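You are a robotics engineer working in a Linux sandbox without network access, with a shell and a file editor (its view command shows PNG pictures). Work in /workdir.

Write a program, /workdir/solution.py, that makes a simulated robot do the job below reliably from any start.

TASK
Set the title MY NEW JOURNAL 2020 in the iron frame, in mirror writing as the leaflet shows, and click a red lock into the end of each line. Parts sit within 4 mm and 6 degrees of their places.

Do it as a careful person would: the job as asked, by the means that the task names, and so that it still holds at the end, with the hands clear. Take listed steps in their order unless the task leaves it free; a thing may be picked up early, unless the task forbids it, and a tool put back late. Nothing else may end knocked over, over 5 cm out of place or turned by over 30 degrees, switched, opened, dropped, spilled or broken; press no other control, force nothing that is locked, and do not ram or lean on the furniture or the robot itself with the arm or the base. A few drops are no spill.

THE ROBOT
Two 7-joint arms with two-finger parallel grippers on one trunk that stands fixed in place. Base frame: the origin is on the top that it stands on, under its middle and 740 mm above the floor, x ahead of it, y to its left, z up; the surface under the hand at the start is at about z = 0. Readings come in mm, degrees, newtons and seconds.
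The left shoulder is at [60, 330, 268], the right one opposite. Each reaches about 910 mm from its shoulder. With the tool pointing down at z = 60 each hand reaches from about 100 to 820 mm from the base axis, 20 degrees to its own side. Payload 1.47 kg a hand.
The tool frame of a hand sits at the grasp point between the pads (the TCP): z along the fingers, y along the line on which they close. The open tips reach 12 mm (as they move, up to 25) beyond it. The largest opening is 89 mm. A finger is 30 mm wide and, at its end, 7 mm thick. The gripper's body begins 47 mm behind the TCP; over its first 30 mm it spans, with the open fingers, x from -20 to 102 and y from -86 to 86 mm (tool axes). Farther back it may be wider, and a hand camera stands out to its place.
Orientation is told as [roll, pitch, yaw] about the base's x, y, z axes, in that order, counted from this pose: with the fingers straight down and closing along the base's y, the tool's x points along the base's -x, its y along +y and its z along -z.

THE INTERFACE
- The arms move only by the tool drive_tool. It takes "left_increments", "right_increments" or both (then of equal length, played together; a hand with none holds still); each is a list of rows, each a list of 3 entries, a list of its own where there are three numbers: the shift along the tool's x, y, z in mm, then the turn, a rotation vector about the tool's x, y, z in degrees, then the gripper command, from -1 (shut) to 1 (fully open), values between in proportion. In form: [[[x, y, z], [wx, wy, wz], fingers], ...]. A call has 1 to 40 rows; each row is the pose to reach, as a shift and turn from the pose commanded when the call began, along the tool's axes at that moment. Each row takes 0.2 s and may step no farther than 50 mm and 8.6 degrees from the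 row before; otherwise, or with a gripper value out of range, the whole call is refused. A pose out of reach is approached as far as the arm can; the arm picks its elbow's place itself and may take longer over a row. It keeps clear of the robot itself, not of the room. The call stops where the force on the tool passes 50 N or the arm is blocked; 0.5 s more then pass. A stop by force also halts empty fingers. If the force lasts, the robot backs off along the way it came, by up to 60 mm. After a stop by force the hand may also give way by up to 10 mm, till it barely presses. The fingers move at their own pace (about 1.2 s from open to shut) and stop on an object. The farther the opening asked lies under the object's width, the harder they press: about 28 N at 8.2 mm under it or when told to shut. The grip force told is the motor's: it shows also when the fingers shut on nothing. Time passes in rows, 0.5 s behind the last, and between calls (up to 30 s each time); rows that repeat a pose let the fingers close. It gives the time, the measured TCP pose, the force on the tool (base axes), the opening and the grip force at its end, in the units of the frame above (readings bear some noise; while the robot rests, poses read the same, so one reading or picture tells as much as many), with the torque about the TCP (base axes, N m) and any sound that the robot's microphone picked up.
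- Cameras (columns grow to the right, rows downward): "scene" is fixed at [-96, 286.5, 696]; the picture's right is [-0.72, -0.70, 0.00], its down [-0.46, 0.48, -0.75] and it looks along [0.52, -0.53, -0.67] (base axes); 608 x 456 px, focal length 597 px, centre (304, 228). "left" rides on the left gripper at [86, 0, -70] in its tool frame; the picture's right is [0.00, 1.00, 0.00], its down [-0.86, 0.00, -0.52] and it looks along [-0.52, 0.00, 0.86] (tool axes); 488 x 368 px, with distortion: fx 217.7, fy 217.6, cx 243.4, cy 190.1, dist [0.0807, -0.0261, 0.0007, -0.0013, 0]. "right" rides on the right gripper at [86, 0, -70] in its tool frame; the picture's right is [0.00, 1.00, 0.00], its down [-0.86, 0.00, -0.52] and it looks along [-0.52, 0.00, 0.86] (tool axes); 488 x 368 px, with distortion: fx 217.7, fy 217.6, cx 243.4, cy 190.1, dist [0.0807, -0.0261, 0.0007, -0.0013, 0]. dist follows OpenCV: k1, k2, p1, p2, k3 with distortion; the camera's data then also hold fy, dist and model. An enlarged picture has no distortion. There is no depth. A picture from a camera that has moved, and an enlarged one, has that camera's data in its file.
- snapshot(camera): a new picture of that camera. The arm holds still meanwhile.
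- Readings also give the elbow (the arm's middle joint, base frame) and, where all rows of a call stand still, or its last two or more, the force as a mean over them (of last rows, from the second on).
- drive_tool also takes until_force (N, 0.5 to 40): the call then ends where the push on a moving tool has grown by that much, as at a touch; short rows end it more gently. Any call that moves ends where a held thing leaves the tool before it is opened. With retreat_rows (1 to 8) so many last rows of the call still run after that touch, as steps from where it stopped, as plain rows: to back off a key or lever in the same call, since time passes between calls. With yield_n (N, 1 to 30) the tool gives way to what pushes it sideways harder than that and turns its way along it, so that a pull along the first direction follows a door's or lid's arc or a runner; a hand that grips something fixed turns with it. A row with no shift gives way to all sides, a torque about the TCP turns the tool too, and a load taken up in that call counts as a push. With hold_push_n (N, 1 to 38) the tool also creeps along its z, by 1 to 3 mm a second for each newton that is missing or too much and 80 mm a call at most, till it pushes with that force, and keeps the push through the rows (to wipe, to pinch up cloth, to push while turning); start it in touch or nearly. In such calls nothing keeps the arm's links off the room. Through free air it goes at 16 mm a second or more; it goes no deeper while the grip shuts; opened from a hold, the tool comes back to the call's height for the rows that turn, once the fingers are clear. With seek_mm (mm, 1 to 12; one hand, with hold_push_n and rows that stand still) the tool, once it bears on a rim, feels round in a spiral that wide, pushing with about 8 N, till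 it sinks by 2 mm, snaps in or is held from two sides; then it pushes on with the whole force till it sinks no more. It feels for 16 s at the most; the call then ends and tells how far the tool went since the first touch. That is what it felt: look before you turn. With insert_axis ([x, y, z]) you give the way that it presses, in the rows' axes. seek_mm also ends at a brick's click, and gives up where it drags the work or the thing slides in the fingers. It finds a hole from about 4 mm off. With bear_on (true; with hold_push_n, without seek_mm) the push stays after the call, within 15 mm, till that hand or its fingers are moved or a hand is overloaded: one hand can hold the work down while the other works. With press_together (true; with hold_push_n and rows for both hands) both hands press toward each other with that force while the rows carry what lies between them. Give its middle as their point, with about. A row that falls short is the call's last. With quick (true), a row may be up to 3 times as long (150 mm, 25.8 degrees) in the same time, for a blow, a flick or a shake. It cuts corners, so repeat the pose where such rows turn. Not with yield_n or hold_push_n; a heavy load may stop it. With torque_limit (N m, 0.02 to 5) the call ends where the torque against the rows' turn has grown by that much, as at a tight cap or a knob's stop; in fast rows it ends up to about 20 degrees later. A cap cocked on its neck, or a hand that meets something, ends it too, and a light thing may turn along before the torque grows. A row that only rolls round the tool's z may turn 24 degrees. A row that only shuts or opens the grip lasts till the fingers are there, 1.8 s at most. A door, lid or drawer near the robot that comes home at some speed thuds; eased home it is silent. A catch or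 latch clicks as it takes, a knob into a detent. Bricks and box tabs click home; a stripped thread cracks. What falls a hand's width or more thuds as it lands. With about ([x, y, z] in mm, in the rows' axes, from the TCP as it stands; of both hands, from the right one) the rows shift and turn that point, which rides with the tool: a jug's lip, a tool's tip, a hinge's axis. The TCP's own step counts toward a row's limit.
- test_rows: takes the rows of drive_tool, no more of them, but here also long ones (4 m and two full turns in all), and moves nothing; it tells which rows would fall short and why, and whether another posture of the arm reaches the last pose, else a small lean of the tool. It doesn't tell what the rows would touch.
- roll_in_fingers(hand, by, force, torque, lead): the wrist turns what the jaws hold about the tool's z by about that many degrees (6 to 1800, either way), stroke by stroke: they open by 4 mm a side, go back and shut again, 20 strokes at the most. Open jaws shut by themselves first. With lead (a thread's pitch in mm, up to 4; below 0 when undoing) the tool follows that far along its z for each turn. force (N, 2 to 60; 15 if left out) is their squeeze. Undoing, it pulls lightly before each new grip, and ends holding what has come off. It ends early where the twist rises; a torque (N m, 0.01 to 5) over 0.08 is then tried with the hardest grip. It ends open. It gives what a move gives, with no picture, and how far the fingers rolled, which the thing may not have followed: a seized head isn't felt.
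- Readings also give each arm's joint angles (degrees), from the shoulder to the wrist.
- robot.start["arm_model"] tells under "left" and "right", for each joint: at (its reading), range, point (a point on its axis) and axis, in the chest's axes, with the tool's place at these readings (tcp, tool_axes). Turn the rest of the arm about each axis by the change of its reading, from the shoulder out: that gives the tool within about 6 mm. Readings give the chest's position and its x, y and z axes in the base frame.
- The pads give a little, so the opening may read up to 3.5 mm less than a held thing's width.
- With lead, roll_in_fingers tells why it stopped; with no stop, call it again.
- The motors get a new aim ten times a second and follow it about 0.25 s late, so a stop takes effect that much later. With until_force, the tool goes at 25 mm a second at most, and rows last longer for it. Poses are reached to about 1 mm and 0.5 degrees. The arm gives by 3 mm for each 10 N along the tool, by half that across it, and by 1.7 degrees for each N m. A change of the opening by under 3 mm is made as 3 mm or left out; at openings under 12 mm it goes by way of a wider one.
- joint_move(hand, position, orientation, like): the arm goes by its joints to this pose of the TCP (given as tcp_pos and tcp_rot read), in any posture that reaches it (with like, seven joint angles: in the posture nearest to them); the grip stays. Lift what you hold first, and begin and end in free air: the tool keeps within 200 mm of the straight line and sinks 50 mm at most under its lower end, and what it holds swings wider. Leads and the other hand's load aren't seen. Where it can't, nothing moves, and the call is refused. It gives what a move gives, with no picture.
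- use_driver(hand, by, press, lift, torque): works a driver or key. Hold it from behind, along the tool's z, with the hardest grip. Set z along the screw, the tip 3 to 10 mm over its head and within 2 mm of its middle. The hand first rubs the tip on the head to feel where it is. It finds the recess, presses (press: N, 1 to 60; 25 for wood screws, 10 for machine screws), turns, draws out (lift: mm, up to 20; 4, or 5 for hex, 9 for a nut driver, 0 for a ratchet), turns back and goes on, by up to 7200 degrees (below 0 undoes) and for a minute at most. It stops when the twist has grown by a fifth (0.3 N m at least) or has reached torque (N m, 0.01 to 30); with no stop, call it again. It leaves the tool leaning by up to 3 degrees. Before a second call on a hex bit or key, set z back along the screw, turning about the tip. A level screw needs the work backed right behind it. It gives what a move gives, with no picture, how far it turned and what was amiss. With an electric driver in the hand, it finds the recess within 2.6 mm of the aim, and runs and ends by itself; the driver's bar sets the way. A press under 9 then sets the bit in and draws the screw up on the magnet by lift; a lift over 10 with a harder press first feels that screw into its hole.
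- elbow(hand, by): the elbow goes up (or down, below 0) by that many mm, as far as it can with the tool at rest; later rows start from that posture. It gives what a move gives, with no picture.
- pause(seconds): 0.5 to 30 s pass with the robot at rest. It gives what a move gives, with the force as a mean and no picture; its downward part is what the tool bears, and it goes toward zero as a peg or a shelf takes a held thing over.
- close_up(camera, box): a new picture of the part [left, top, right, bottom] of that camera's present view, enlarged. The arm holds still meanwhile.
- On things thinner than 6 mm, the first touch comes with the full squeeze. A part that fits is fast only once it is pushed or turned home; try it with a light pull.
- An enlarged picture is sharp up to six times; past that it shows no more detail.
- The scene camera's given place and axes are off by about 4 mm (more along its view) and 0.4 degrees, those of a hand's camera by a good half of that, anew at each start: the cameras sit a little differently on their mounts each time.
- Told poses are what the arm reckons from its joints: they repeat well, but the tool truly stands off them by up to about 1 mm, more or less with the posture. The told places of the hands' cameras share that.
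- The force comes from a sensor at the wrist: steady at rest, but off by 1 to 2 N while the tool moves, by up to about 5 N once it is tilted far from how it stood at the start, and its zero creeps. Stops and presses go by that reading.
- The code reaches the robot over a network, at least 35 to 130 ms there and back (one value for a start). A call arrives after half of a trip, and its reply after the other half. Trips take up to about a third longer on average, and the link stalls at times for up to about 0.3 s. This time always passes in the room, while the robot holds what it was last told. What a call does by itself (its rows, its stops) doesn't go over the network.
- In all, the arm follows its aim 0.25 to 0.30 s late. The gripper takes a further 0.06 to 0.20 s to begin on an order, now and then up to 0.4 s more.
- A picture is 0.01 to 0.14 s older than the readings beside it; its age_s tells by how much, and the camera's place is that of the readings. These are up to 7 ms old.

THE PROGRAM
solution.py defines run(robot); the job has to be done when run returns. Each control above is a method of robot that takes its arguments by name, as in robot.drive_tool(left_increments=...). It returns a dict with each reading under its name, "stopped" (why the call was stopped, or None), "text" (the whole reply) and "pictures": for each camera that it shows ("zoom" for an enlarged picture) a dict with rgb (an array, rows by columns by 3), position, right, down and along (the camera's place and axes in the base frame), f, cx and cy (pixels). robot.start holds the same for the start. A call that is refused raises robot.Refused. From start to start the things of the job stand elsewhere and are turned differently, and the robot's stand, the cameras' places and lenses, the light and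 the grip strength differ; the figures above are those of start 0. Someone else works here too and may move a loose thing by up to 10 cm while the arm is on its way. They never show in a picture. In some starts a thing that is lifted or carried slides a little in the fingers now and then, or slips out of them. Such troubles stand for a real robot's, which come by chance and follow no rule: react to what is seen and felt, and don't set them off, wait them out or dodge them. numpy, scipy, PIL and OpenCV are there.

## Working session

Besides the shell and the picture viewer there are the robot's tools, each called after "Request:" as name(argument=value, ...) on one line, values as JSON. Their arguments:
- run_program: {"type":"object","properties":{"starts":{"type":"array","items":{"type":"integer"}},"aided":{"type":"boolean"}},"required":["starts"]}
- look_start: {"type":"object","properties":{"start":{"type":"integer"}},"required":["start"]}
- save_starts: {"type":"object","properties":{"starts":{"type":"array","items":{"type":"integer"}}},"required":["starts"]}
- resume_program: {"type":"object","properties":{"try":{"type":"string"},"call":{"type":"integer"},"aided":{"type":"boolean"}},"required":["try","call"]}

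Start 0 reads:
time_s: 0.0
left_tcp_pos: [462.5, 20.0, 241.4]
left_tcp_rot: [0.0, 0.0, 0.0]
left_force: [0.0, 0.0, 0.0]
left_ft_torque: [0.0, 0.0, 0.0]
left_gripper_width: 88.7
left_grip_force: 0.0
left_joint angles: [21.7, 7.1, 16.8, 106.6, -2.2, 66.7, -140.8]
left_elbow: [134.1, 284.0, 553.2]
right_tcp_pos: [398.2, -356.9, 321.5]
right_tcp_rot: [0.0, 0.0, 0.0]
right_force: [0.0, 0.0, 0.0]
right_ft_torque: [0.0, 0.0, 0.0]
right_gripper_width: 88.7
right_grip_force: 0.1
right_joint angles: [-56.1, -37.0, 37.6, 126.3, 21.6, 84.9, 153.5]
right_elbow: [7.3, -193.2, 527.1]
chest position: [-0.0, -0.1, 267.9]
chest axes: [[1.0, 0.0, 0.0], [0.0, 1.0, 0.0], [0.0, 0.0, 1.0]]
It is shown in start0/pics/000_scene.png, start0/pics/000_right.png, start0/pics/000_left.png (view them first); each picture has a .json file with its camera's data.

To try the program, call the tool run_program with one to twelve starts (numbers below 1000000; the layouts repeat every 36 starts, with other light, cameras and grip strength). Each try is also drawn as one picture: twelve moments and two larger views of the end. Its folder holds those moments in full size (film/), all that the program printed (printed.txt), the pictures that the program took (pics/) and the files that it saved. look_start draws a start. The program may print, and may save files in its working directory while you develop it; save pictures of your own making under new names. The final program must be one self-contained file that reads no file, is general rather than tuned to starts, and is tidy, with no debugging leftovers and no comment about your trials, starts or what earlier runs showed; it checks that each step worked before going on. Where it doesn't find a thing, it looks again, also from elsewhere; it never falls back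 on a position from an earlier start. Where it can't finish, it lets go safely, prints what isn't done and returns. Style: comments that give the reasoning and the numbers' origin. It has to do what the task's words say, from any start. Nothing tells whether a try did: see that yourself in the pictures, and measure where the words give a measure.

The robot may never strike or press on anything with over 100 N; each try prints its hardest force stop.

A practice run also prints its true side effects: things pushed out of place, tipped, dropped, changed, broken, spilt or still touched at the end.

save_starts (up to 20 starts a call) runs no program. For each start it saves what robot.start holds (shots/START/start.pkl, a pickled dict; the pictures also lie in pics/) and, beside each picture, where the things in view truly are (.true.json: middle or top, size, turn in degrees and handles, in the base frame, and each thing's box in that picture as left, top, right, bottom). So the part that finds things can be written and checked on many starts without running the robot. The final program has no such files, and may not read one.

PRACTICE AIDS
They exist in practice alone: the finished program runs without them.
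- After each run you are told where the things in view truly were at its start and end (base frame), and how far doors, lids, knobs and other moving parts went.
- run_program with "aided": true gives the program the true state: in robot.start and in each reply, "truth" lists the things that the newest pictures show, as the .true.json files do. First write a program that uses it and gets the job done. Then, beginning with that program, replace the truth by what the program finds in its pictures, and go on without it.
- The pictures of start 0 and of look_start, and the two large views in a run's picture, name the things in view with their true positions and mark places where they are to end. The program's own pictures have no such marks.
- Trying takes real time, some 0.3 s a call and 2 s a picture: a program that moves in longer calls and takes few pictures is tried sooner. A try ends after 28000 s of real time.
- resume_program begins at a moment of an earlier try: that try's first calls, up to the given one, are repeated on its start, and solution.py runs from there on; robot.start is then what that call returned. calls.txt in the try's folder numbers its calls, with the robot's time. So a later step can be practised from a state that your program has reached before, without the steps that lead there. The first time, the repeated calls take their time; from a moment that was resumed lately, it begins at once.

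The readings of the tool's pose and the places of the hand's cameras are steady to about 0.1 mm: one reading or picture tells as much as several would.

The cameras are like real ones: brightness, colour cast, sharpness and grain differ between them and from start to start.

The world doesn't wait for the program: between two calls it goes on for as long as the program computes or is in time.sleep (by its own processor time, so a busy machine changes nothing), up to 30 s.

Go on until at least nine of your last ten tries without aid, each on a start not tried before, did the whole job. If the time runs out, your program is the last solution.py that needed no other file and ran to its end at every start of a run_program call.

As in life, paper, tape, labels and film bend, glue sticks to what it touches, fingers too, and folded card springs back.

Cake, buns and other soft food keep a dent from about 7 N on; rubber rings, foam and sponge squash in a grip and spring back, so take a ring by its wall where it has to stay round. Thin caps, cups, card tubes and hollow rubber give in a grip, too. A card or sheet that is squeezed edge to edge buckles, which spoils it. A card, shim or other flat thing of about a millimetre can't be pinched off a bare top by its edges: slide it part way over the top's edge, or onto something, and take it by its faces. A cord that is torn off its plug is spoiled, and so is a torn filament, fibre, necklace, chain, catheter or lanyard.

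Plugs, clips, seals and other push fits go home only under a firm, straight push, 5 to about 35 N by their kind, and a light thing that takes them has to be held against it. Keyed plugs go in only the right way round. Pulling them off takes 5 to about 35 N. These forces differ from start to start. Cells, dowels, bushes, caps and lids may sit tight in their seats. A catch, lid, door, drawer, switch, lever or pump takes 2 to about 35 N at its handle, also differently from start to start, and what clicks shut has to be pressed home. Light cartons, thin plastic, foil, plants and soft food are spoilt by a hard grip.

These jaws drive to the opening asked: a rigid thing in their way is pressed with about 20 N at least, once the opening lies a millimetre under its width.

```bash
cd /workdir; ls -laR . | head -50; for f in start0/pics/*.json; do echo $f; cat $f; echo; done; nproc; free -g; python3 -c "import cv2, scipy, numpy; print(cv2.__version__, scipy.__version__, numpy.__version__)"
```

```text
.:
total 16
drwxr-xr-x  4 agent agent 4096 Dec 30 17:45 .
drwxr-xr-x 22 root  root  4096 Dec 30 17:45 ..
drwxr-xr-x  2 agent agent 4096 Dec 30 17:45 pics
drwxr-xr-x  3 agent agent 4096 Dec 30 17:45 start0

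./pics:
total 8
drwxr-xr-x 2 agent agent 4096 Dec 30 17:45 .
drwxr-xr-x 4 agent agent 4096 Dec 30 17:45 ..

./start0:
total 12
drwxr-xr-x 3 agent agent 4096 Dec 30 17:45 .
drwxr-xr-x 4 agent agent 4096 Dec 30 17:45 ..
drwxr-xr-x 2 agent agent 4096 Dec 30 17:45 pics

./start0/pics:
total 896
drwxr-xr-x 2 agent agent   4096 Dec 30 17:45 .
drwxr-xr-x 3 agent agent   4096 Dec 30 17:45 ..
-rw-r--r-- 1 agent agent    270 Jan  1  1970 000_left.json
-rw-r--r-- 1 agent agent 229121 Jan  1  1970 000_left.png
-rw-r--r-- 1 agent agent    270 Jan  1  1970 000_right.json
-rw-r--r-- 1 agent agent 246611 Jan  1  1970 000_right.png
-rw-r--r-- 1 agent agent    195 Jan  1  1970 000_scene.json
-rw-r--r-- 1 agent agent 415420 Jan  1  1970 000_scene.png
start0/pics/000_left.json
{"position": [377.0, 19.9, 311.5], "right": [-0.0011, 1.0, 0.0002], "down": [0.8552, 0.0009, 0.5182], "along": [0.5182, 0.0008, -0.8552], "f": 217.7, "cx": 243.4, "cy": 190.1, "fy": 217.6, "dist": [0.0807, -0.0261, 0.0007, -0.0013, 0], "model": "radial", "age_s": 0.042}
start0/pics/000_right.json
{"position": [312.0, -356.5, 391.5], "right": [-0.0008, 1.0, -0.0005], "down": [0.8554, 0.001, 0.5179], "along": [0.5179, -0.0, -0.8554], "f": 217.7, "cx": 243.4, "cy": 190.1, "fy": 217.6, "dist": [0.0807, -0.0261, 0.0007, -0.0013, 0], "model": "radial", "age_s": 0.045}
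start0/pics/000_scene.json
{"position": [-96.0, 286.5, 696.0], "right": [-0.7174, -0.6966, 0.0], "down": [-0.4647, 0.4785, -0.7451], "along": [0.5191, -0.5345, -0.667], "f": 597.4, "cx": 304.0, "cy": 228.0, "age_s": 0.031}
2
               total        used        free      shared  buff/cache   available
Mem:               3           0           3           0           0           3
Swap:              0           0           0
4.12.0 1.16.1 2.3.5
```

View /workdir/start0/pics/000_scene.png

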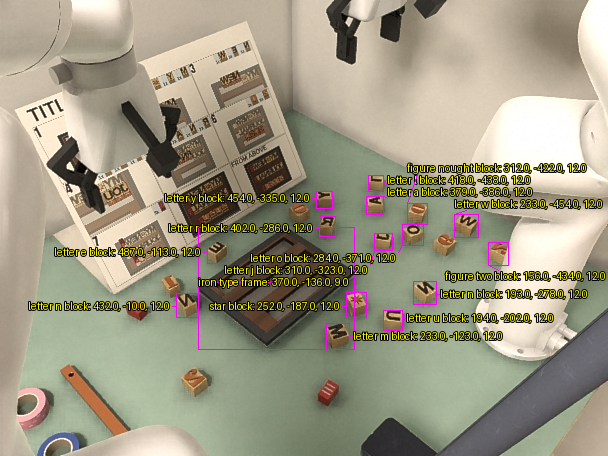

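View /workdir/start0/pics/000_left.png

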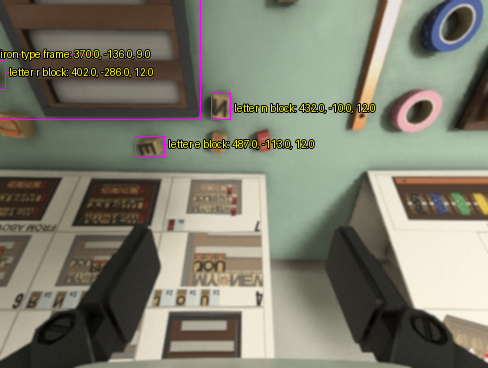

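View /workdir/start0/pics/000_right.png

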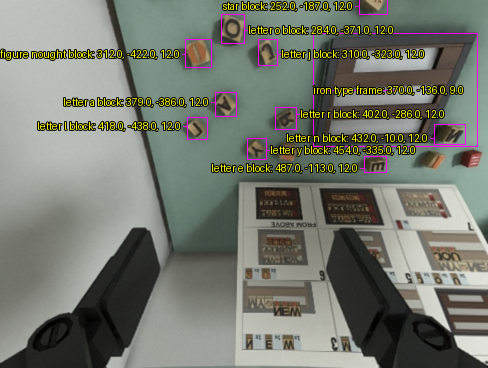

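Request:
save_starts(starts=[0,1,2,3,4,5,6,7,8,9,10,11,12,13,14,15,16,17])

```text
shots/0: start.pkl, pics/000_scene.true.json, pics/000_right.true.json, pics/000_left.true.json
shots/1: start.pkl, pics/000_scene.true.json, pics/000_right.true.json, pics/000_left.true.json
shots/2: start.pkl, pics/000_scene.true.json, pics/000_right.true.json, pics/000_left.true.json
shots/3: start.pkl, pics/000_scene.true.json, pics/000_right.true.json, pics/000_left.true.json
shots/4: start.pkl, pics/000_scene.true.json, pics/000_right.true.json, pics/000_left.true.json
shots/5: start.pkl, pics/000_scene.true.json, pics/000_right.true.json, pics/000_left.true.json
shots/6: start.pkl, pics/000_scene.true.json, pics/000_right.true.json, pics/000_left.true.json
shots/7: start.pkl, pics/000_scene.true.json, pics/000_right.true.json, pics/000_left.true.json
shots/8: start.pkl, pics/000_scene.true.json, pics/000_right.true.json, pics/000_left.true.json
shots/9: start.pkl, pics/000_scene.true.json, pics/000_right.true.json, pics/000_left.true.json
shots/10: start.pkl, pics/000_scene.true.json, pics/000_right.true.json, pics/000_left.true.json
shots/11: start.pkl, pics/000_scene.true.json, pics/000_right.true.json, pics/000_left.true.json
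shots/12: start.pkl, pics/000_scene.true.json, pics/000_right.true.json, pics/000_left.true.json
shots/13: start.pkl, pics/000_scene.true.json, pics/000_right.true.json, pics/000_left.true.json
shots/14: start.pkl, pics/000_scene.true.json, pics/000_right.true.json, pics/000_left.true.json
shots/15: start.pkl, pics/000_scene.true.json, pics/000_right.true.json, pics/000_left.true.json
shots/16: start.pkl, pics/000_scene.true.json, pics/000_right.true.json, pics/000_left.true.json
shots/17: start.pkl, pics/000_scene.true.json, pics/000_right.true.json, pics/000_left.true.json
```

```bash
cd /workdir; ls -R shots/0; cat shots/0/pics/000_scene.true.json; echo; python3 -c "
import pickle
d=pickle.load(open('shots/0/start.pkl','rb'))
for k,v in d.items():
    if k=='pictures':
        for c,p in v.items(): print(c,{a:(b if a!='rgb' else b.shape) for a,b in p.items()})
    else: print(k,':',v)
"
```

```text
shots/0:
pics
start.pkl

shots/0/pics:
000_left.json
000_left.png
000_left.true.json
000_right.json
000_right.png
000_right.true.json
000_scene.json
000_scene.png
000_scene.true.json
{"time_s": 0.0, "things": [{"name": "iron type frame", "centre": [370.0, -136.0, 9.0], "size": [192.0, 153.0, 17.0], "yaw": -89.0, "tilt": 0, "foot_top_z": [0.0, 17.0], "box": [198, 227, 354, 349]}, {"name": "letter m block", "centre": [233.0, -123.0, 12.0], "size": [23.0, 26.0, 23.0], "yaw": 155.0, "tilt": 0, "foot_top_z": [0.0, 23.0], "box": [326, 323, 349, 349]}, {"name": "letter y block", "centre": [454.0, -335.0, 12.0], "size": [21.0, 26.0, 23.0], "yaw": -43.0, "tilt": 0, "foot_top_z": [0.0, 23.0], "box": [316, 191, 332, 208]}, {"name": "star block", "centre": [252.0, -187.0, 12.0], "size": [21.0, 26.0, 23.0], "yaw": 63.0, "tilt": 0, "foot_top_z": [0.0, 23.0], "box": [346, 292, 366, 317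]}, {"name": "letter n block", "centre": [432.0, -10.0, 12.0], "size": [20.0, 26.0, 23.0], "yaw": 82.0, "tilt": 0, "foot_top_z": [0.0, 23.0], "box": [176, 293, 198, 317]}, {"name": "letter e block", "centre": [487.0, -113.0, 12.0], "size": [19.0, 26.0, 23.0], "yaw": -172.0, "tilt": 0, "foot_top_z": [0.0, 23.0], "box": [207, 241, 227, 263]}, {"name": "letter w block", "centre": [233.0, -454.0, 12.0], "size": [30.0, 26.0, 23.0], "yaw": -172.0, "tilt": 0, "foot_top_z": [0.0, 23.0], "box": [454, 214, 478, 237]}, {"name": "letter j block", "centre": [310.0, -323.0, 12.0], "size": [16.0, 26.0, 23.0], "yaw": -62.0, "tilt": 0, "foot_top_z": [0.0, 23.0], "box": [374, 233, 392, 250]}, {"name": "letter o block", "centre": [284.0, -371.0, 12.0], "size": [22.0, 26.0, 23.0], "yaw": -17.0, "tilt": 0, "foot_top_z": [0.0, 23.0], "box": [402, 224, 423, 245]}, {"name": "letter u block", "centre": [194.0, -202.0, 12.0], "size": [20.0, 26.0, 23.0], "yaw": 126.0, "tilt": 0, "foot_top_z": [0.0, 23.0], "box": [383, 310, 402, 330]}, {"name": "letter r block", "centre": [402.0, -286.0, 12.0], "size": [21.0, 26.0, 23.0], "yaw": -151.0, "tilt": 0, "foot_top_z": [0.0, 23.0], "box": [319, 216, 335, 236]}, {"name": "letter n block", "centre": [193.0, -278.0, 12.0], "size": [20.0, 26.0, 23.0], "yaw": 79.0, "tilt": 0, "foot_top_z": [0.0, 23.0], "box": [413, 281, 436, 304]}, {"name": "letter a block", "centre": [379.0, -386.0, 12.0], "size": [22.0, 26.0, 23.0], "yaw": -43.0, "tilt": 0, "foot_top_z": [0.0, 23.0], "box": [366, 196, 383, 214]}, {"name": "letter l block", "centre": [418.0, -438.0, 12.0], "size": [18.0, 26.0, 23.0], "yaw": 129.0, "tilt": 0, "foot_top_z": [0.0, 23.0], "box": [368, 175, 383, 191]}, {"name": "figure two block", "centre": [156.0, -434.0, 12.0], "size": [22.0, 26.0, 23.0], "yaw":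 95.0, "tilt": 0, "foot_top_z": [0.0, 23.0], "box": [488, 242, 508, 265]}, {"name": "figure nought block", "centre": [312.0, -422.0, 12.0], "size": [27.0, 26.0, 23.0], "yaw": -72.0, "tilt": 0, "foot_top_z": [0.0, 23.0], "box": [407, 203, 427, 224]}]}
stopped : None
text : time_s: 0.0
left_tcp_pos: [462.5, 20.0, 241.4]
left_tcp_rot: [0.0, 0.0, 0.0]
left_force: [0.0, 0.0, 0.0]
left_ft_torque: [0.0, 0.0, 0.0]
left_gripper_width: 88.7
left_grip_force: 0.0
left_joint angles: [21.7, 7.1, 16.8, 106.6, -2.2, 66.7, -140.8]
left_elbow: [134.1, 284.0, 553.2]
right_tcp_pos: [398.2, -356.9, 321.5]
right_tcp_rot: [0.0, 0.0, 0.0]
right_force: [0.0, 0.0, 0.0]
right_ft_torque: [0.0, 0.0, 0.0]
right_gripper_width: 88.7
right_grip_force: 0.1
right_joint angles: [-56.1, -37.0, 37.6, 126.3, 21.6, 84.9, 153.5]
right_elbow: [7.3, -193.2, 527.1]
chest position: [-0.0, -0.1, 267.9]
chest axes: [[1.0, 0.0, 0.0], [0.0, 1.0, 0.0], [0.0, 0.0, 1.0]]
time_s : 0.0
left_tcp_pos : [462.5, 20.0, 241.4]
left_tcp_rot : [0.0, 0.0, 0.0]
left_force : [0.0, 0.0, 0.0]
left_ft_torque : [0.0, 0.0, 0.0]
left_gripper_width : 88.7
left_grip_force : 0.0
left_joint angles : [21.7, 7.1, 16.8, 106.6, -2.2, 66.7, -140.8]
left_elbow : [134.1, 284.0, 553.2]
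right_tcp_pos : [398.2, -356.9, 321.5]
right_tcp_rot : [0.0, 0.0, 0.0]
right_force : [0.0, 0.0, 0.0]
right_ft_torque : [0.0, 0.0, 0.0]
right_gripper_width : 88.7
right_grip_force : 0.1
right_joint angles : [-56.1, -37.0, 37.6, 126.3, 21.6, 84.9, 153.5]
right_elbow : [7.3, -193.2, 527.1]
chest position : [-0.0, -0.1, 267.9]
chest axes : [[1.0, 0.0, 0.0], [0.0, 1.0, 0.0], [0.0, 0.0, 1.0]]
scene {'position': array([-96. , 286.5, 696. ]), 'right': array([-0.7174, -0.6966,  0.    ]), 'down': array([-0.4647,  0.4785, -0.7451]), 'along': array([ 0.5191, -0.5345, -0.667 ]), 'f': 597.4, 'cx': 304.0, 'cy': 228.0, 'age_s': 0.031, 'rgb': (456, 608, 3)}
right {'position': array([ 312. , -356.5,  391.5]), 'right': array([-8.e-04,  1.e+00, -5.e-04]), 'down': array([0.8554, 0.001 , 0.5179]), 'along': array([ 0.5179, -0.    , -0.8554]), 'f': 217.7, 'cx': 243.4, 'cy': 190.1, 'fy': 217.6, 'dist': array([ 0.0807, -0.0261,  0.0007, -0.0013,  0.    ]), 'model': 'radial', 'age_s': 0.045, 'rgb': (368, 488, 3)}
left {'position': array([377. ,  19.9, 311.5]), 'right': array([-1.1e-03,  1.0e+00,  2.0e-04]), 'down': array([0.8552, 0.0009, 0.5182]), 'along': array([ 5.182e-01,  8.000e-04, -8.552e-01]), 'f': 217.7, 'cx': 243.4, 'cy': 190.1, 'fy': 217.6, 'dist': array([ 0.0807, -0.0261,  0.0007, -0.0013,  0.    ]), 'model': 'radial', 'age_s': 0.042, 'rgb': (368, 488, 3)}
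arm_model : {'left': {'at': [21.71, 7.07, 16.76, 106.57, -2.22, 66.67, -140.76], 'range': [[-175.0, 175.0], [-116.0, 118.0], [-175.0, 175.0], [-3.0, 181.0], [-175.0, 175.0], [-95.0, 178.0], [-175.0, 175.0]], 'point': [[60.0, 330.0, 0.0], [60.0, 330.0, 0.0], [93.5, 316.7, 290.8], [134.2, 284.1, 284.6], [403.5, 68.2, 220.1], [403.5, 68.2, 220.1], [462.4, 20.1, 123.1]], 'axis': [[0.0, 0.0, -1.0], [0.3698, 0.9291, 0.0], [-0.1143, 0.0455, -0.9924], [0.62, 0.7838, -0.0355], [-0.7114, 0.5807, 0.3959], [0.6324, 0.7746, 0.0001], [-0.0001, 0.0, 1.0]], 'slides': [False, False, False, False, False, False, False], 'tcp': [462.4, 20.1, -26.7], 'tool_axes': [[-1.0, -0.0001, -0.0001], [-0.0001, 1.0, 0.0], [0.0001, 0.0, -1.0]]}, 'right': {'at': [-56.11, -37.04, 37.61, 126.35, 21.63, 84.89, 153.48], 'range': [[-175.0, 175.0], [-116.0, 118.0], [-175.0, 175.0], [-3.0, 181.0], [-175.0, 175.0], [-95.0, 178.0], [-175.0, 175.0]], 'point': [[60.0, -330.0, 0.0], [60.0, -330.0, 0.0], [-38.4, -183.5, 233.9], [6.7, -193.2, 259.0], [330.4, -322.9, 300.3], [330.4, -322.9, 300.3], [398.4, -356.9, 203.3]], 'axis': [[0.0, 0.0, 1.0], [0.8301, 0.5575, 0.0], [-0.3359, 0.5001, 0.7982], [0.3861, 0.8461, -0.3676], [0.8911, -0.4451, -0.0887], [0.4469, 0.8946, -0.0006], [0.0, -0.0006, -1.0]], 'slides': [False, False, False, False, False, False, False], 'tcp': [398.4, -357.0, 53.5], 'tool_axes': [[-1.0, 0.0004, 0.0], [0.0004, 1.0, -0.0006], [0.0, -0.0006, -1.0]]}}
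```

```bash
cd /workdir; mkdir -p v; python3 -c "
import cv2, numpy as np
for k in range(2):
  ims=[cv2.imread(f'shots/{i}/pics/000_scene.png') for i in range(9*k,9*k+9)]
  cv2.imwrite(f'v/m{k}.png',np.vstack([np.hstack(ims[3*r:3*r+3]) for r in range(3)]))
"; python3 -c "
import json
for s in range(18):
    T={}
    for c in ['scene','left','right']:
        for t in json.load(open(f'/workdir/shots/{s}/pics/000_{c}.true.json'))['things']:
            T[(t['name'],tuple(t['centre']))]=t
    print('---',s,len(T))
    for t in T.values():
        if s<2 or 'frame' in t['name'] or 'block' not in t['name']: print(t['name'],t['centre'],t['size'],t['yaw'],{k:v for k,v in t.items() if k not in('name','centre','size','yaw','box','foot_top_z','tilt')})
"
```

```text
--- 0 16
iron type frame [370.0, -136.0, 9.0] [192.0, 153.0, 17.0] -89.0 {}
letter m block [233.0, -123.0, 12.0] [23.0, 26.0, 23.0] 155.0 {}
letter y block [454.0, -335.0, 12.0] [21.0, 26.0, 23.0] -43.0 {}
star block [252.0, -187.0, 12.0] [21.0, 26.0, 23.0] 63.0 {}
letter n block [432.0, -10.0, 12.0] [20.0, 26.0, 23.0] 82.0 {}
letter e block [487.0, -113.0, 12.0] [19.0, 26.0, 23.0] -172.0 {}
letter w block [233.0, -454.0, 12.0] [30.0, 26.0, 23.0] -172.0 {}
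letter j block [310.0, -323.0, 12.0] [16.0, 26.0, 23.0] -62.0 {}
letter o block [284.0, -371.0, 12.0] [22.0, 26.0, 23.0] -17.0 {}
letter u block [194.0, -202.0, 12.0] [20.0, 26.0, 23.0] 126.0 {}
letter r block [402.0, -286.0, 12.0] [21.0, 26.0, 23.0] -151.0 {}
letter n block [193.0, -278.0, 12.0] [20.0, 26.0, 23.0] 79.0 {}
letter a block [379.0, -386.0, 12.0] [22.0, 26.0, 23.0] -43.0 {}
letter l block [418.0, -438.0, 12.0] [18.0, 26.0, 23.0] 129.0 {}
figure two block [156.0, -434.0, 12.0] [22.0, 26.0, 23.0] 95.0 {}
figure nought block [312.0, -422.0, 12.0] [27.0, 26.0, 23.0] -72.0 {}
--- 1 16
iron type frame [367.0, -226.0, 9.0] [192.0, 153.0, 17.0] -82.0 {}
letter m block [328.0, -29.0, 12.0] [23.0, 26.0, 23.0] -86.0 {}
letter y block [152.0, -187.0, 12.0] [21.0, 26.0, 23.0] 168.0 {}
star block [200.0, -276.0, 12.0] [21.0, 26.0, 23.0] -66.0 {}
letter n block [441.0, 91.0, 12.0] [20.0, 26.0, 23.0] -46.0 {}
letter e block [275.0, 13.0, 12.0] [19.0, 26.0, 23.0] 105.0 {}
letter w block [464.0, -452.0, 12.0] [30.0, 26.0, 23.0] 93.0 {}
letter j block [456.0, -68.0, 12.0] [16.0, 26.0, 23.0] -37.0 {}
letter o block [134.0, -20.0, 12.0] [22.0, 26.0, 23.0] -107.0 {}
letter u block [314.0, -379.0, 12.0] [20.0, 26.0, 23.0] 144.0 {}
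letter r block [87.0, -131.0, 12.0] [21.0, 26.0, 23.0] -117.0 {}
letter n block [186.0, -98.0, 12.0] [20.0, 26.0, 23.0] -137.0 {}
letter l block [455.0, -380.0, 12.0] [18.0, 26.0, 23.0] 145.0 {}
figure two block [400.0, -485.0, 12.0] [22.0, 26.0, 23.0] 42.0 {}
figure nought block [200.0, -328.0, 12.0] [27.0, 26.0, 23.0] -156.0 {}
figure two block [316.0, 96.0, 12.0] [22.0, 26.0, 23.0] -172.0 {}
--- 2 16
iron type frame [325.0, -120.0, 9.0] [192.0, 153.0, 17.0] -90.0 {}
--- 3 16
iron type frame [375.0, -170.0, 9.0] [192.0, 153.0, 17.0] -90.0 {}
--- 4 16
iron type frame [375.0, -370.0, 9.0] [192.0, 153.0, 17.0] -90.0 {}
--- 5 16
iron type frame [375.0, -470.0, 9.0] [192.0, 153.0, 17.0] -90.0 {}
--- 6 16
iron type frame [362.0, -152.0, 9.0] [192.0, 153.0, 17.0] 105.0 {}
--- 7 16
iron type frame [344.0, -130.0, 9.0] [192.0, 153.0, 17.0] -89.0 {}
--- 8 16
iron type frame [351.0, -147.0, 9.0] [192.0, 153.0, 17.0] -92.0 {}
--- 9 16
iron type frame [341.0, -129.0, 9.0] [192.0, 153.0, 17.0] -90.0 {}
--- 10 16
iron type frame [375.0, -270.0, 9.0] [192.0, 153.0, 17.0] -90.0 {}
--- 11 16
iron type frame [375.0, -170.0, 9.0] [192.0, 153.0, 17.0] -90.0 {}
--- 12 16
iron type frame [416.0, -360.0, 9.0] [192.0, 153.0, 17.0] -87.0 {}
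--- 13 16
iron type frame [347.0, -108.0, 9.0] [192.0, 153.0, 17.0] -97.0 {}
--- 14 16
iron type frame [325.0, -120.0, 9.0] [192.0, 153.0, 17.0] -90.0 {}
--- 15 16
iron type frame [319.0, -318.0, 9.0] [192.0, 153.0, 17.0] -90.0 {}
red line lock [315.0, -166.0, 10.0] [16.0, 26.0, 19.0] 38.0 {}
red line lock [247.0, -28.0, 10.0] [16.0, 26.0, 19.0] -12.0 {}
red line lock [182.0, -291.0, 10.0] [16.0, 26.0, 19.0] -57.0 {}
--- 16 16
iron type frame [382.0, -263.0, 9.0] [192.0, 153.0, 17.0] -93.0 {}
--- 17 16
iron type frame [367.0, -411.0, 9.0] [192.0, 153.0, 17.0] -92.0 {}
```

View /workdir/v/m0.png

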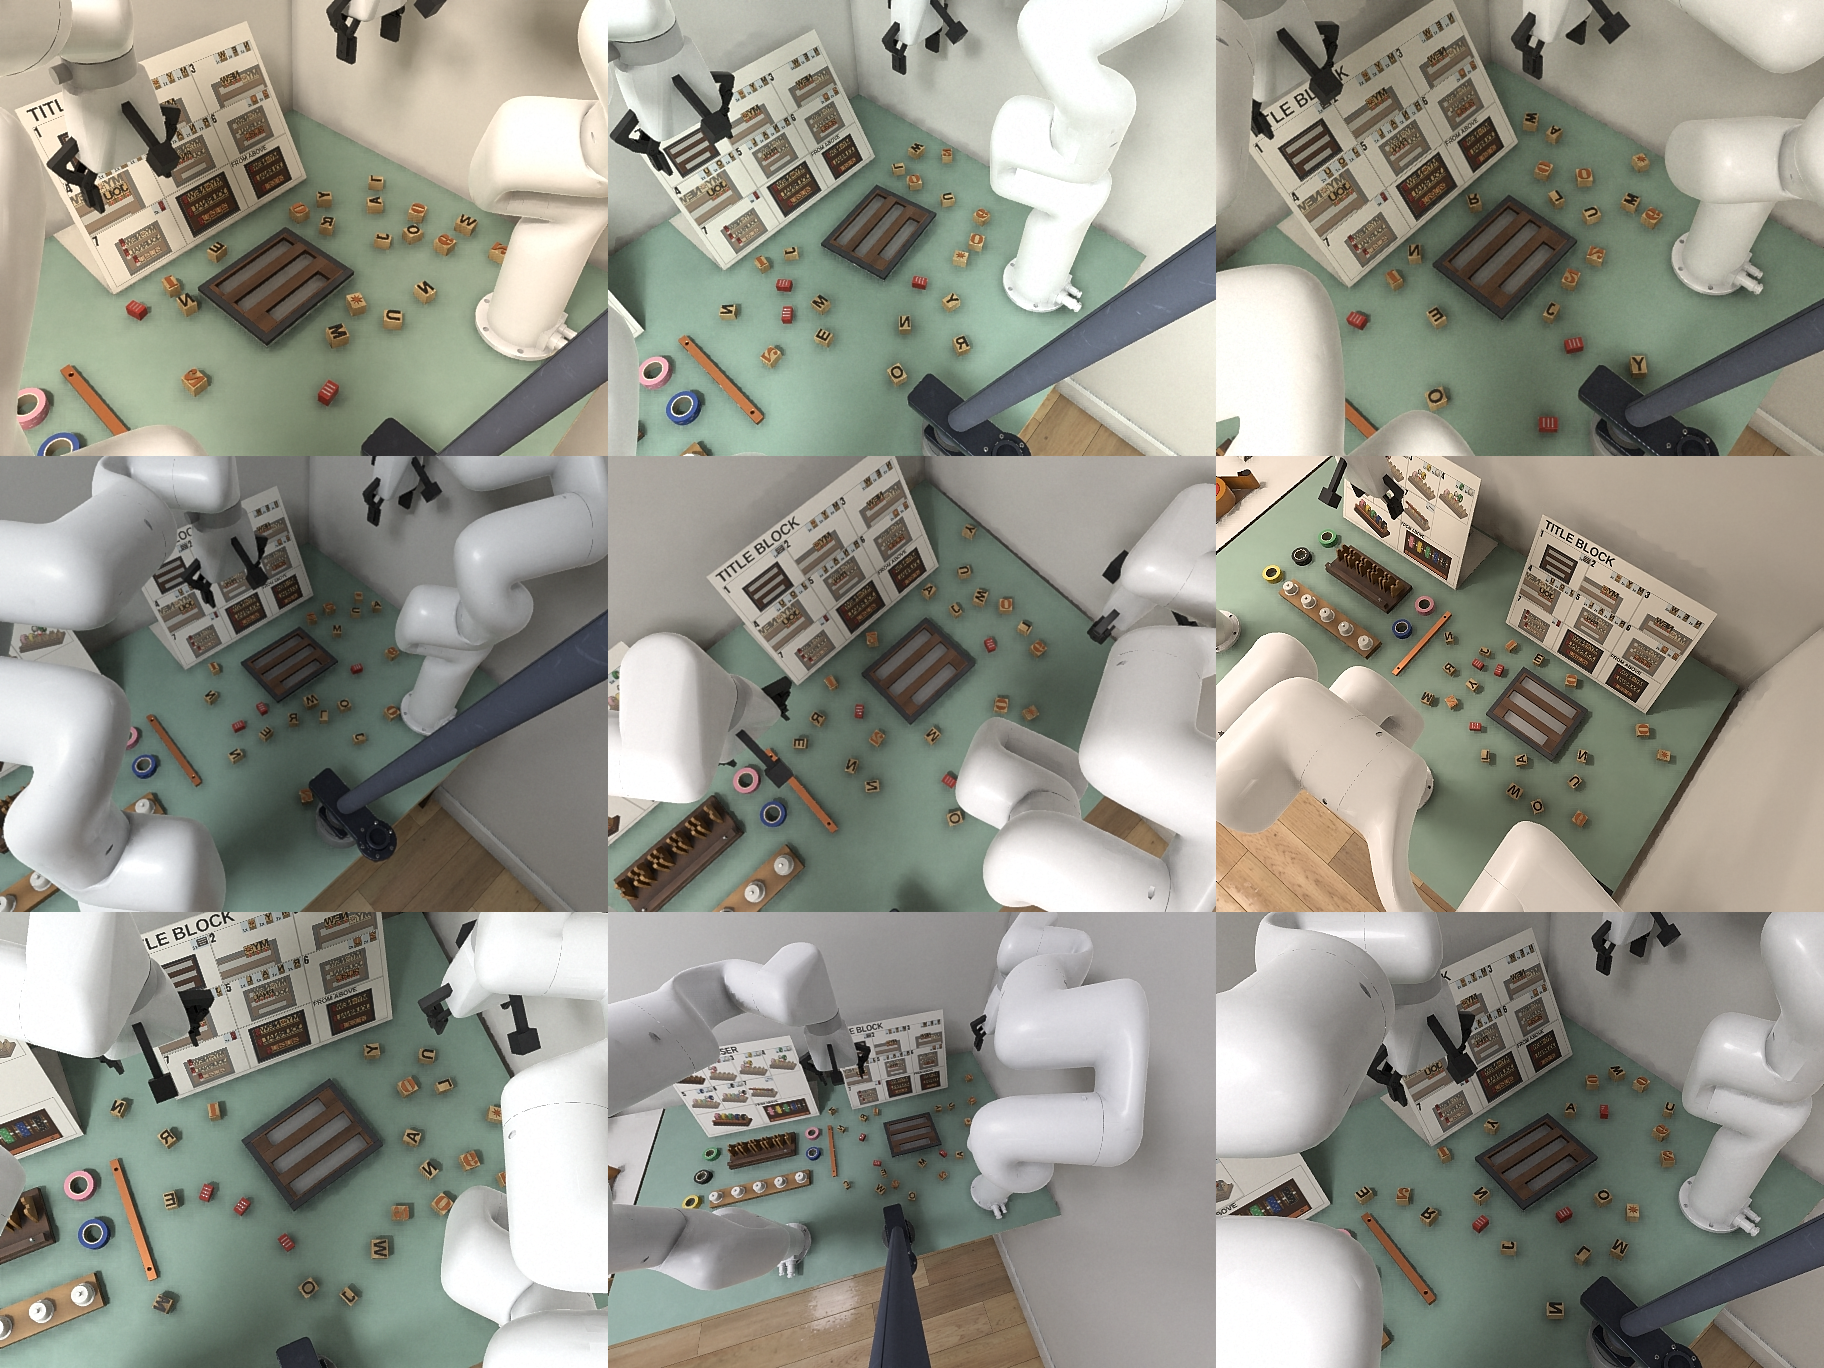

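View /workdir/v/m1.png

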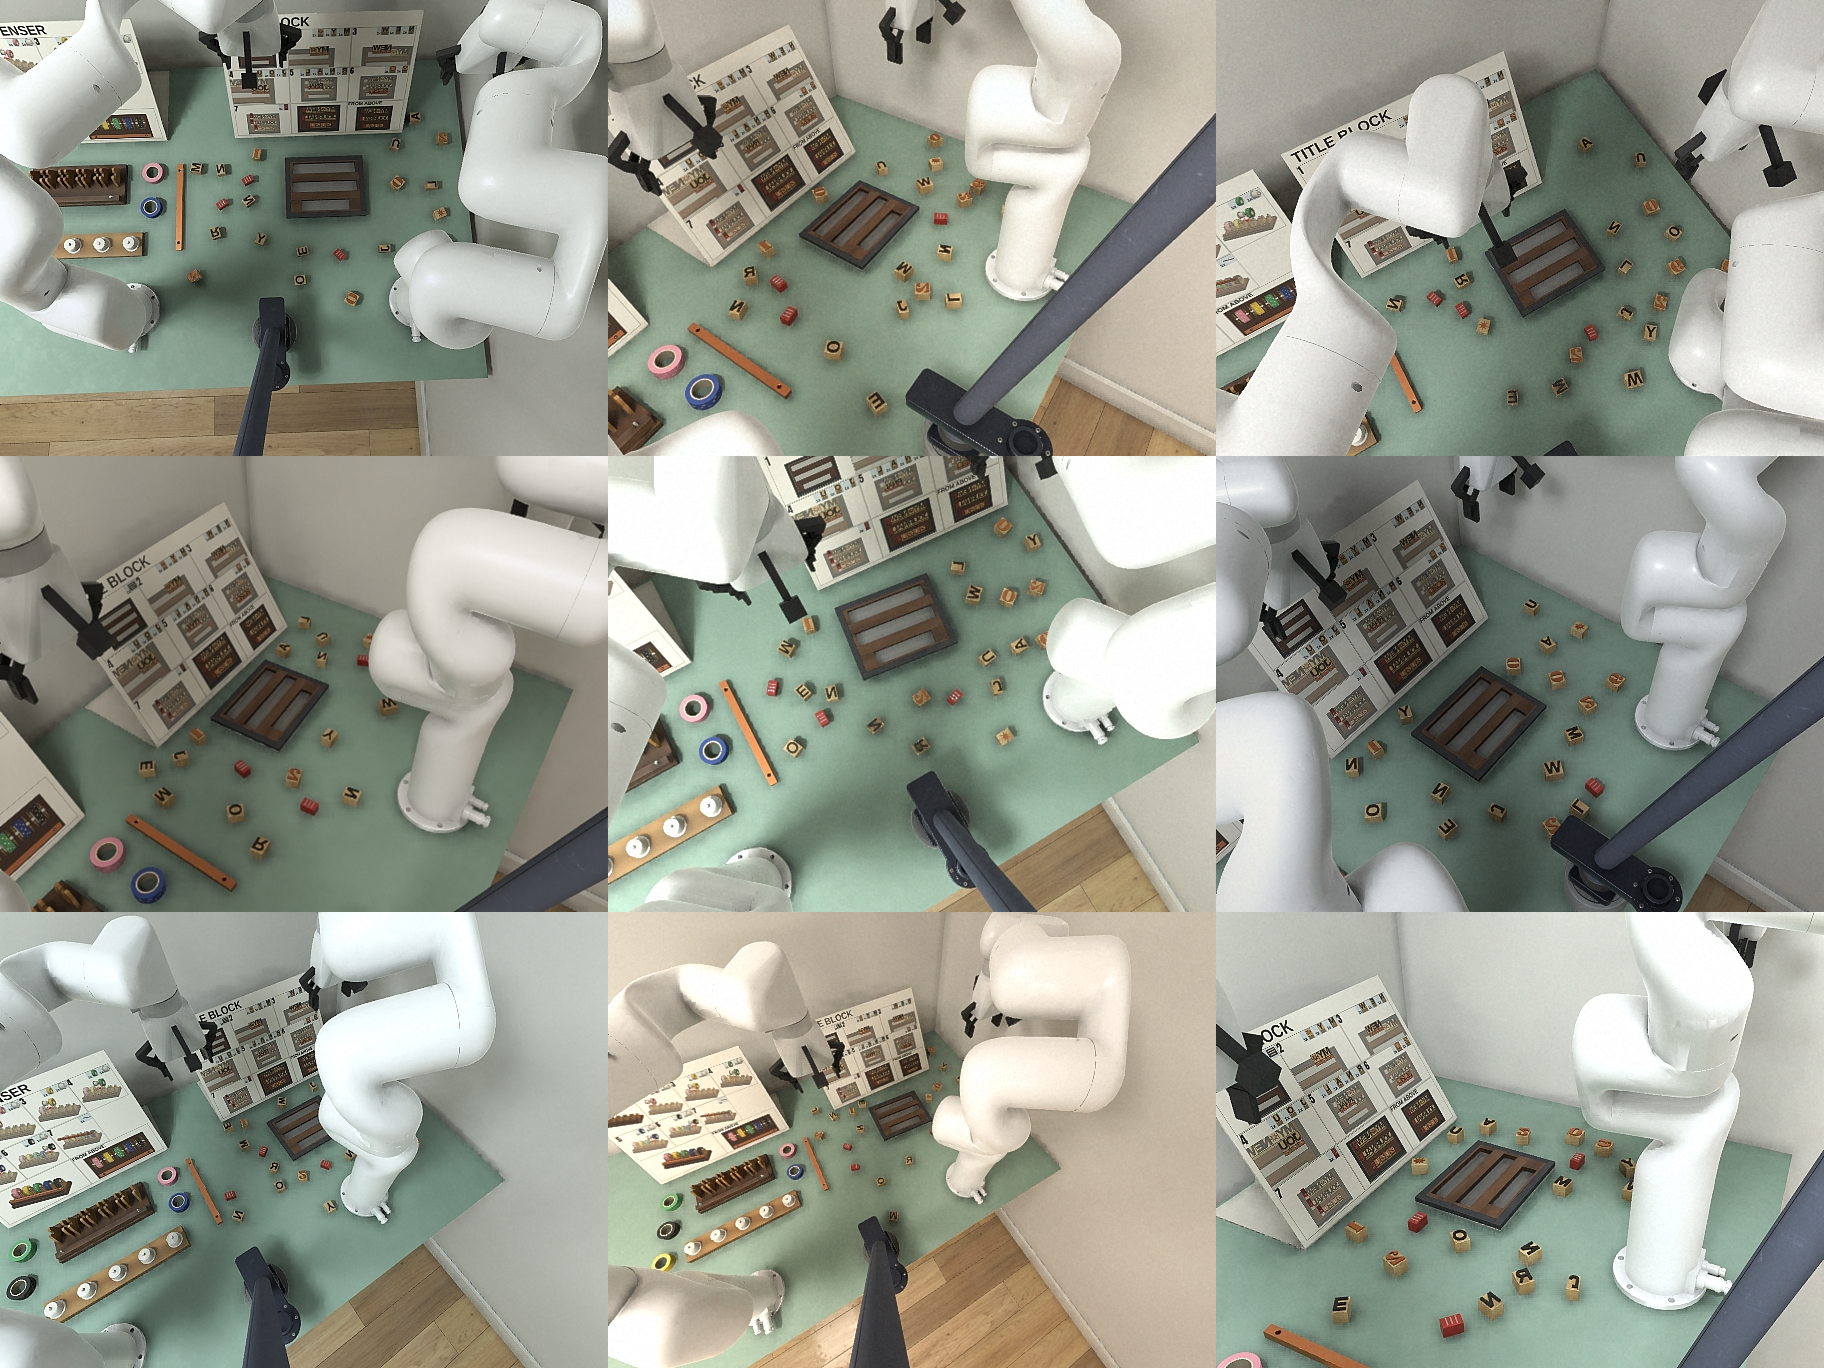

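```bash
cd /workdir; cat > solution.py <<'EOF'
import numpy as np, cv2
def run(robot):
    def cu(cam, box, name):
        r = robot.close_up(camera=cam, box=box)
        p = r['pictures']['zoom']
        print(name, {k:(v if k!='rgb' else v.shape) for k,v in p.items()}, r['time_s'])
        return r
    r=cu('scene',[90,0,330,230],'a')
    print(r['text'])
    for j in range(3):
        for i in range(3):
            cu('scene',[95+i*70,0+j*65,95+i*70+100,j*65+95],f'{i}{j}')
    cu('scene',[245,150,375,280],'frame')
EOF
```

```text
(no output)
```

Request:
run_program(starts=[4], aided=true)

```text
start 4: the program crashed; ended at 0 s after 1 calls; force stops 0; side effects: none; picture: runs/002_start4/film.png
truly, at the start (base frame, mm): iron type frame middle [375.0, -370.0, 9.0], turned -90.0 degrees; letter m block middle [250.0, -290.0, 12.0], turned 2.0 degrees; letter y block middle [541.0, -693.0, 12.0], turned 106.0 degrees; star block middle [146.0, -470.0, 12.0], turned -14.0 degrees; letter n block middle [318.0, -131.0, 12.0], turned -150.0 degrees; letter e block middle [424.0, -85.0, 12.0], turned -45.0 degrees; letter w block middle [403.0, -587.0, 12.0], turned 116.0 degrees; letter j block middle [418.0, -524.0, 12.0], turned -99.0 degrees; letter o block middle [104.0, -208.0, 12.0], turned 153.0 degrees; letter u block middle [473.0, -607.0, 12.0], turned -31.0 degrees; letter r block middle [439.0, -143.0, 12.0], turned -74.0 degrees; letter n block middle [260.0, -134.0, 12.0], turned 145.0 degrees; letter a block middle [493.0, -515.0, 12.0], turned -176.0 degrees; letter l block middle [284.0, -603.0, 12.0], turned -77.0 degrees; figure two block middle [494.0, -345.0, 12.0], turned 56.0 degrees; figure nought block middle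 [199.0, -438.0, 12.0], turned -53.0 degrees
truly, at the end (base frame, mm): iron type frame middle [375.0, -370.0, 9.0], turned -90.0 degrees; letter m block middle [250.0, -290.0, 12.0], turned 2.0 degrees; letter y block middle [541.0, -693.0, 12.0], turned 106.0 degrees; star block middle [146.0, -470.0, 12.0], turned -14.0 degrees; letter n block middle [318.0, -131.0, 12.0], turned -150.0 degrees; letter e block middle [424.0, -85.0, 12.0], turned -45.0 degrees; letter w block middle [403.0, -587.0, 12.0], turned 116.0 degrees; letter j block middle [418.0, -524.0, 12.0], turned -99.0 degrees; letter o block middle [104.0, -208.0, 12.0], turned 153.0 degrees; letter u block middle [473.0, -607.0, 12.0], turned -31.0 degrees; letter r block middle [439.0, -143.0, 12.0], turned -74.0 degrees; letter n block middle [260.0, -134.0, 12.0], turned 145.0 degrees; letter a block middle [493.0, -515.0, 12.0], turned -176.0 degrees; letter l block middle [284.0, -603.0, 12.0], turned -77.0 degrees; figure two block middle [494.0, -345.0, 12.0], turned 56.0 degrees; figure nought block middle [199.0, -438.0, 12.0], turned -53.0 degrees
Traceback (most recent call last):
  File "solution.py", line 8, in run
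    r=cu('scene',[90,0,330,230],'a')
  File "solution.py", line 6, in cu
    print(name, {k:(v if k!='rgb' else v.shape) for k,v in p.items()}, r['time_s'])
                                                                       ~^^^^^^^^^^
KeyError: 'time_s'
```

```bash
cd /workdir; sed -i "s/, r\['time_s'\])/, list(r.keys()))/" solution.py
```

```text
(no output)
```

Request:
run_program(starts=[4], aided=true)

```text
start 4: the program ran to its end; ended at 1 s after 11 calls; force stops 0; side effects: none; picture: runs/003_start4/film.png
truly, at the start (base frame, mm): iron type frame middle [375.0, -370.0, 9.0], turned -90.0 degrees; letter m block middle [250.0, -290.0, 12.0], turned 2.0 degrees; letter y block middle [541.0, -693.0, 12.0], turned 106.0 degrees; star block middle [146.0, -470.0, 12.0], turned -14.0 degrees; letter n block middle [318.0, -131.0, 12.0], turned -150.0 degrees; letter e block middle [424.0, -85.0, 12.0], turned -45.0 degrees; letter w block middle [403.0, -587.0, 12.0], turned 116.0 degrees; letter j block middle [418.0, -524.0, 12.0], turned -99.0 degrees; letter o block middle [104.0, -208.0, 12.0], turned 153.0 degrees; letter u block middle [473.0, -607.0, 12.0], turned -31.0 degrees; letter r block middle [439.0, -143.0, 12.0], turned -74.0 degrees; letter n block middle [260.0, -134.0, 12.0], turned 145.0 degrees; letter a block middle [493.0, -515.0, 12.0], turned -176.0 degrees; letter l block middle [284.0, -603.0, 12.0], turned -77.0 degrees; figure two block middle [494.0, -345.0, 12.0], turned 56.0 degrees; figure nought block middle [199.0, -438.0, 12.0], turned -53.0 degrees
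truly, at the end (base frame, mm): iron type frame middle [375.0, -370.0, 9.0], turned -90.0 degrees; letter m block middle [250.0, -290.0, 12.0], turned 2.0 degrees; letter y block middle [541.0, -693.0, 12.0], turned 106.0 degrees; star block middle [146.0, -470.0, 12.0], turned -14.0 degrees; letter n block middle [318.0, -131.0, 12.0], turned -150.0 degrees; letter e block middle [424.0, -85.0, 12.0], turned -45.0 degrees; letter w block middle [403.0, -587.0, 12.0], turned 116.0 degrees; letter j block middle [418.0, -524.0, 12.0], turned -99.0 degrees; letter o block middle [104.0, -208.0, 12.0], turned 153.0 degrees; letter u block middle [473.0, -607.0, 12.0], turned -31.0 degrees; letter r block middle [439.0, -143.0, 12.0], turned -74.0 degrees; letter n block middle [260.0, -134.0, 12.0], turned 145.0 degrees; letter a block middle [493.0, -515.0, 12.0], turned -176.0 degrees; letter l block middle [284.0, -603.0, 12.0], turned -77.0 degrees; figure two block middle [494.0, -345.0, 12.0], turned 56.0 degrees; figure nought block middle [199.0, -438.0, 12.0], turned -53.0 degrees
 cx and cy of its own', 'truth', 'pictures']
01 {'position': array([ 115.3, -121. , 1007.2]), 'right': array([-0.6895, -0.7243,  0.    ]), 'down': array([-0.6882,  0.6552, -0.3117]), 'along': array([ 0.2258, -0.2149, -0.9502]), 'f': 2376.5, 'cx': 1067.2, 'cy': 782.4, 'age_s': 0.082, 'rgb': (456, 608, 3)} ['stopped', 'text', '4.80 times; it has an f, cx and cy of its own', 'truth', 'pictures']
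11 {'position': array([ 115.3, -121. , 1007.2]), 'right': array([-0.6895, -0.7243,  0.    ]), 'down': array([-0.6882,  0.6552, -0.3117]), 'along': array([ 0.2258, -0.2149, -0.9502]), 'f': 2376.5, 'cx': 731.2, 'cy': 782.4, 'age_s': 0.075, 'rgb': (456, 608, 3)} ['stopped', 'text', '4.80 times; it has an f, cx and cy of its own', 'truth', 'pictures']
21 {'position': array([ 115.3, -121. , 1007.2]), 'right': array([-0.6895, -0.7243,  0.    ]), 'down': array([-0.6882,  0.6552, -0.3117]), 'along': array([ 0.2258, -0.2149, -0.9502]), 'f': 2376.5, 'cx': 395.2, 'cy': 782.4, 'age_s': 0.102, 'rgb': (456, 608, 3)} ['stopped', 'text', '4.80 times; it has an f, cx and cy of its own', 'truth', 'pictures']
02 {'position': array([ 115.3, -121. , 1007.2]), 'right': array([-0.6895, -0.7243,  0.    ]), 'down': array([-0.6882,  0.6552, -0.3117]), 'along': array([ 0.2258, -0.2149, -0.9502]), 'f': 2376.5, 'cx': 1067.2, 'cy': 470.4, 'age_s': 0.095, 'rgb': (456, 608, 3)} ['stopped', 'text', '4.80 times; it has an f, cx and cy of its own', 'truth', 'pictures']
12 {'position': array([ 115.3, -121. , 1007.2]), 'right': array([-0.6895, -0.7243,  0.    ]), 'down': array([-0.6882,  0.6552, -0.3117]), 'along': array([ 0.2258, -0.2149, -0.9502]), 'f': 2376.5, 'cx': 731.2, 'cy': 470.4, 'age_s': 0.088, 'rgb': (456, 608, 3)} ['stopped', 'text', '4.80 times; it has an f, cx and cy of its own', 'truth', 'pictures']
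22 {'position': array([ 115.3, -121. , 1007.2]), 'right': array([-0.6895, -0.7243,  0.    ]), 'down': array([-0.6882,  0.6552, -0.3117]), 'along': array([ 0.2258, -0.2149, -0.9502]), 'f': 2376.5, 'cx': 395.2, 'cy': 470.4, 'age_s': 0.091, 'rgb': (456, 608, 3)} ['stopped', 'text', '4.80 times; it has an f, cx and cy of its own', 'truth', 'pictures']
frame {'position': array([ 115.3, -121. , 1007.2]), 'right': array([-0.6895, -0.7243,  0.    ]), 'down': array([-0.6882,  0.6552, -0.3117]), 'along': array([ 0.2258, -0.2149, -0.9502]), 'f': 1736.7, 'cx': 283.0, 'cy': 273.6, 'age_s': 0.074, 'rgb': (456, 608, 3)} ['stopped', 'text', '3.51 times; it has an f, cx and cy of its own', 'truth', 'pictures']
```

```bash
cd /workdir; ls -R runs/003_start4 | head -60; cat runs/003_start4/calls.txt; head -c 1500 runs/003_start4/printed.txt
```

```text
runs/003_start4:
calls.txt
film
film.png
pics
printed.txt
solution.py

runs/003_start4/film:
00_0s.png
01_0s.png
02_0s.png
03_0s.png
04_0s.png
05_0s.png
06_1s.png
07_1s.png
08_1s.png
09_1s.png
10_1s.png
11_1s.png

runs/003_start4/pics:
000_left.json
000_left.png
000_right.json
000_right.png
000_scene.json
000_scene.png
001_zoom.json
001_zoom.png
002_zoom.json
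002_zoom.png
003_zoom.json
003_zoom.png
004_zoom.json
004_zoom.png
005_zoom.json
005_zoom.png
006_zoom.json
006_zoom.png
007_zoom.json
007_zoom.png
008_zoom.json
008_zoom.png
009_zoom.json
009_zoom.png
010_zoom.json
010_zoom.png
011_zoom.json
011_zoom.png
1 0.0 s close_up
2 0.1 s close_up
3 0.2 s close_up
4 0.2 s close_up
5 0.3 s close_up
6 0.3 s close_up
7 0.4 s close_up
8 0.5 s close_up
9 0.5 s close_up
10 0.6 s close_up
11 0.7 s close_up
a {'position': array([ 115.3, -121. , 1007.2]), 'right': array([-0.6895, -0.7243,  0.    ]), 'down': array([-0.6882,  0.6552, -0.3117]), 'along': array([ 0.2258, -0.2149, -0.9502]), 'f': 981.6, 'cx': 490.4, 'cy': 452.0, 'age_s': 0.099, 'rgb': (456, 608, 3)} ['stopped', 'text', '1.98 times; it has an f, cx and cy of its own', 'truth', 'pictures']
1.98 times; it has an f, cx and cy of its own
00 {'position': array([ 115.3, -121. , 1007.2]), 'right': array([-0.6895, -0.7243,  0.    ]), 'down': array([-0.6882,  0.6552, -0.3117]), 'along': array([ 0.2258, -0.2149, -0.9502]), 'f': 2376.5, 'cx': 1067.2, 'cy': 1094.4, 'age_s': 0.093, 'rgb': (456, 608, 3)} ['stopped', 'text', '4.80 times; it has an f, cx and cy of its own', 'truth', 'pictures']
10 {'position': array([ 115.3, -121. , 1007.2]), 'right': array([-0.6895, -0.7243,  0.    ]), 'down': array([-0.6882,  0.6552, -0.3117]), 'along': array([ 0.2258, -0.2149, -0.9502]), 'f': 2376.5, 'cx': 731.2, 'cy': 1094.4, 'age_s': 0.096, 'rgb': (456, 608, 3)} ['stopped', 'text', '4.80 times; it has an f, cx and cy of its own', 'truth', 'pictures']
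20 {'position': array([ 115.3, -121. , 1007.2]), 'right': array([-0.6895, -0.7243,  0.    ]), 'down': array([-0.6882,  0.6552, -0.3117]), 'along': array([ 0.2258, -0.2149, -0.9502]), 'f': 2376.5, 'cx': 395.2, 'cy': 1094.4, 'age_s': 0.079, 'rgb': (456, 608, 3)} ['stopped', 'text', '4.80 times; it has an f, cx and cy of its own', 'truth', 'pictures']
01 {'position': array([ 115.3, -121. , 1007.2]), 'ri
```

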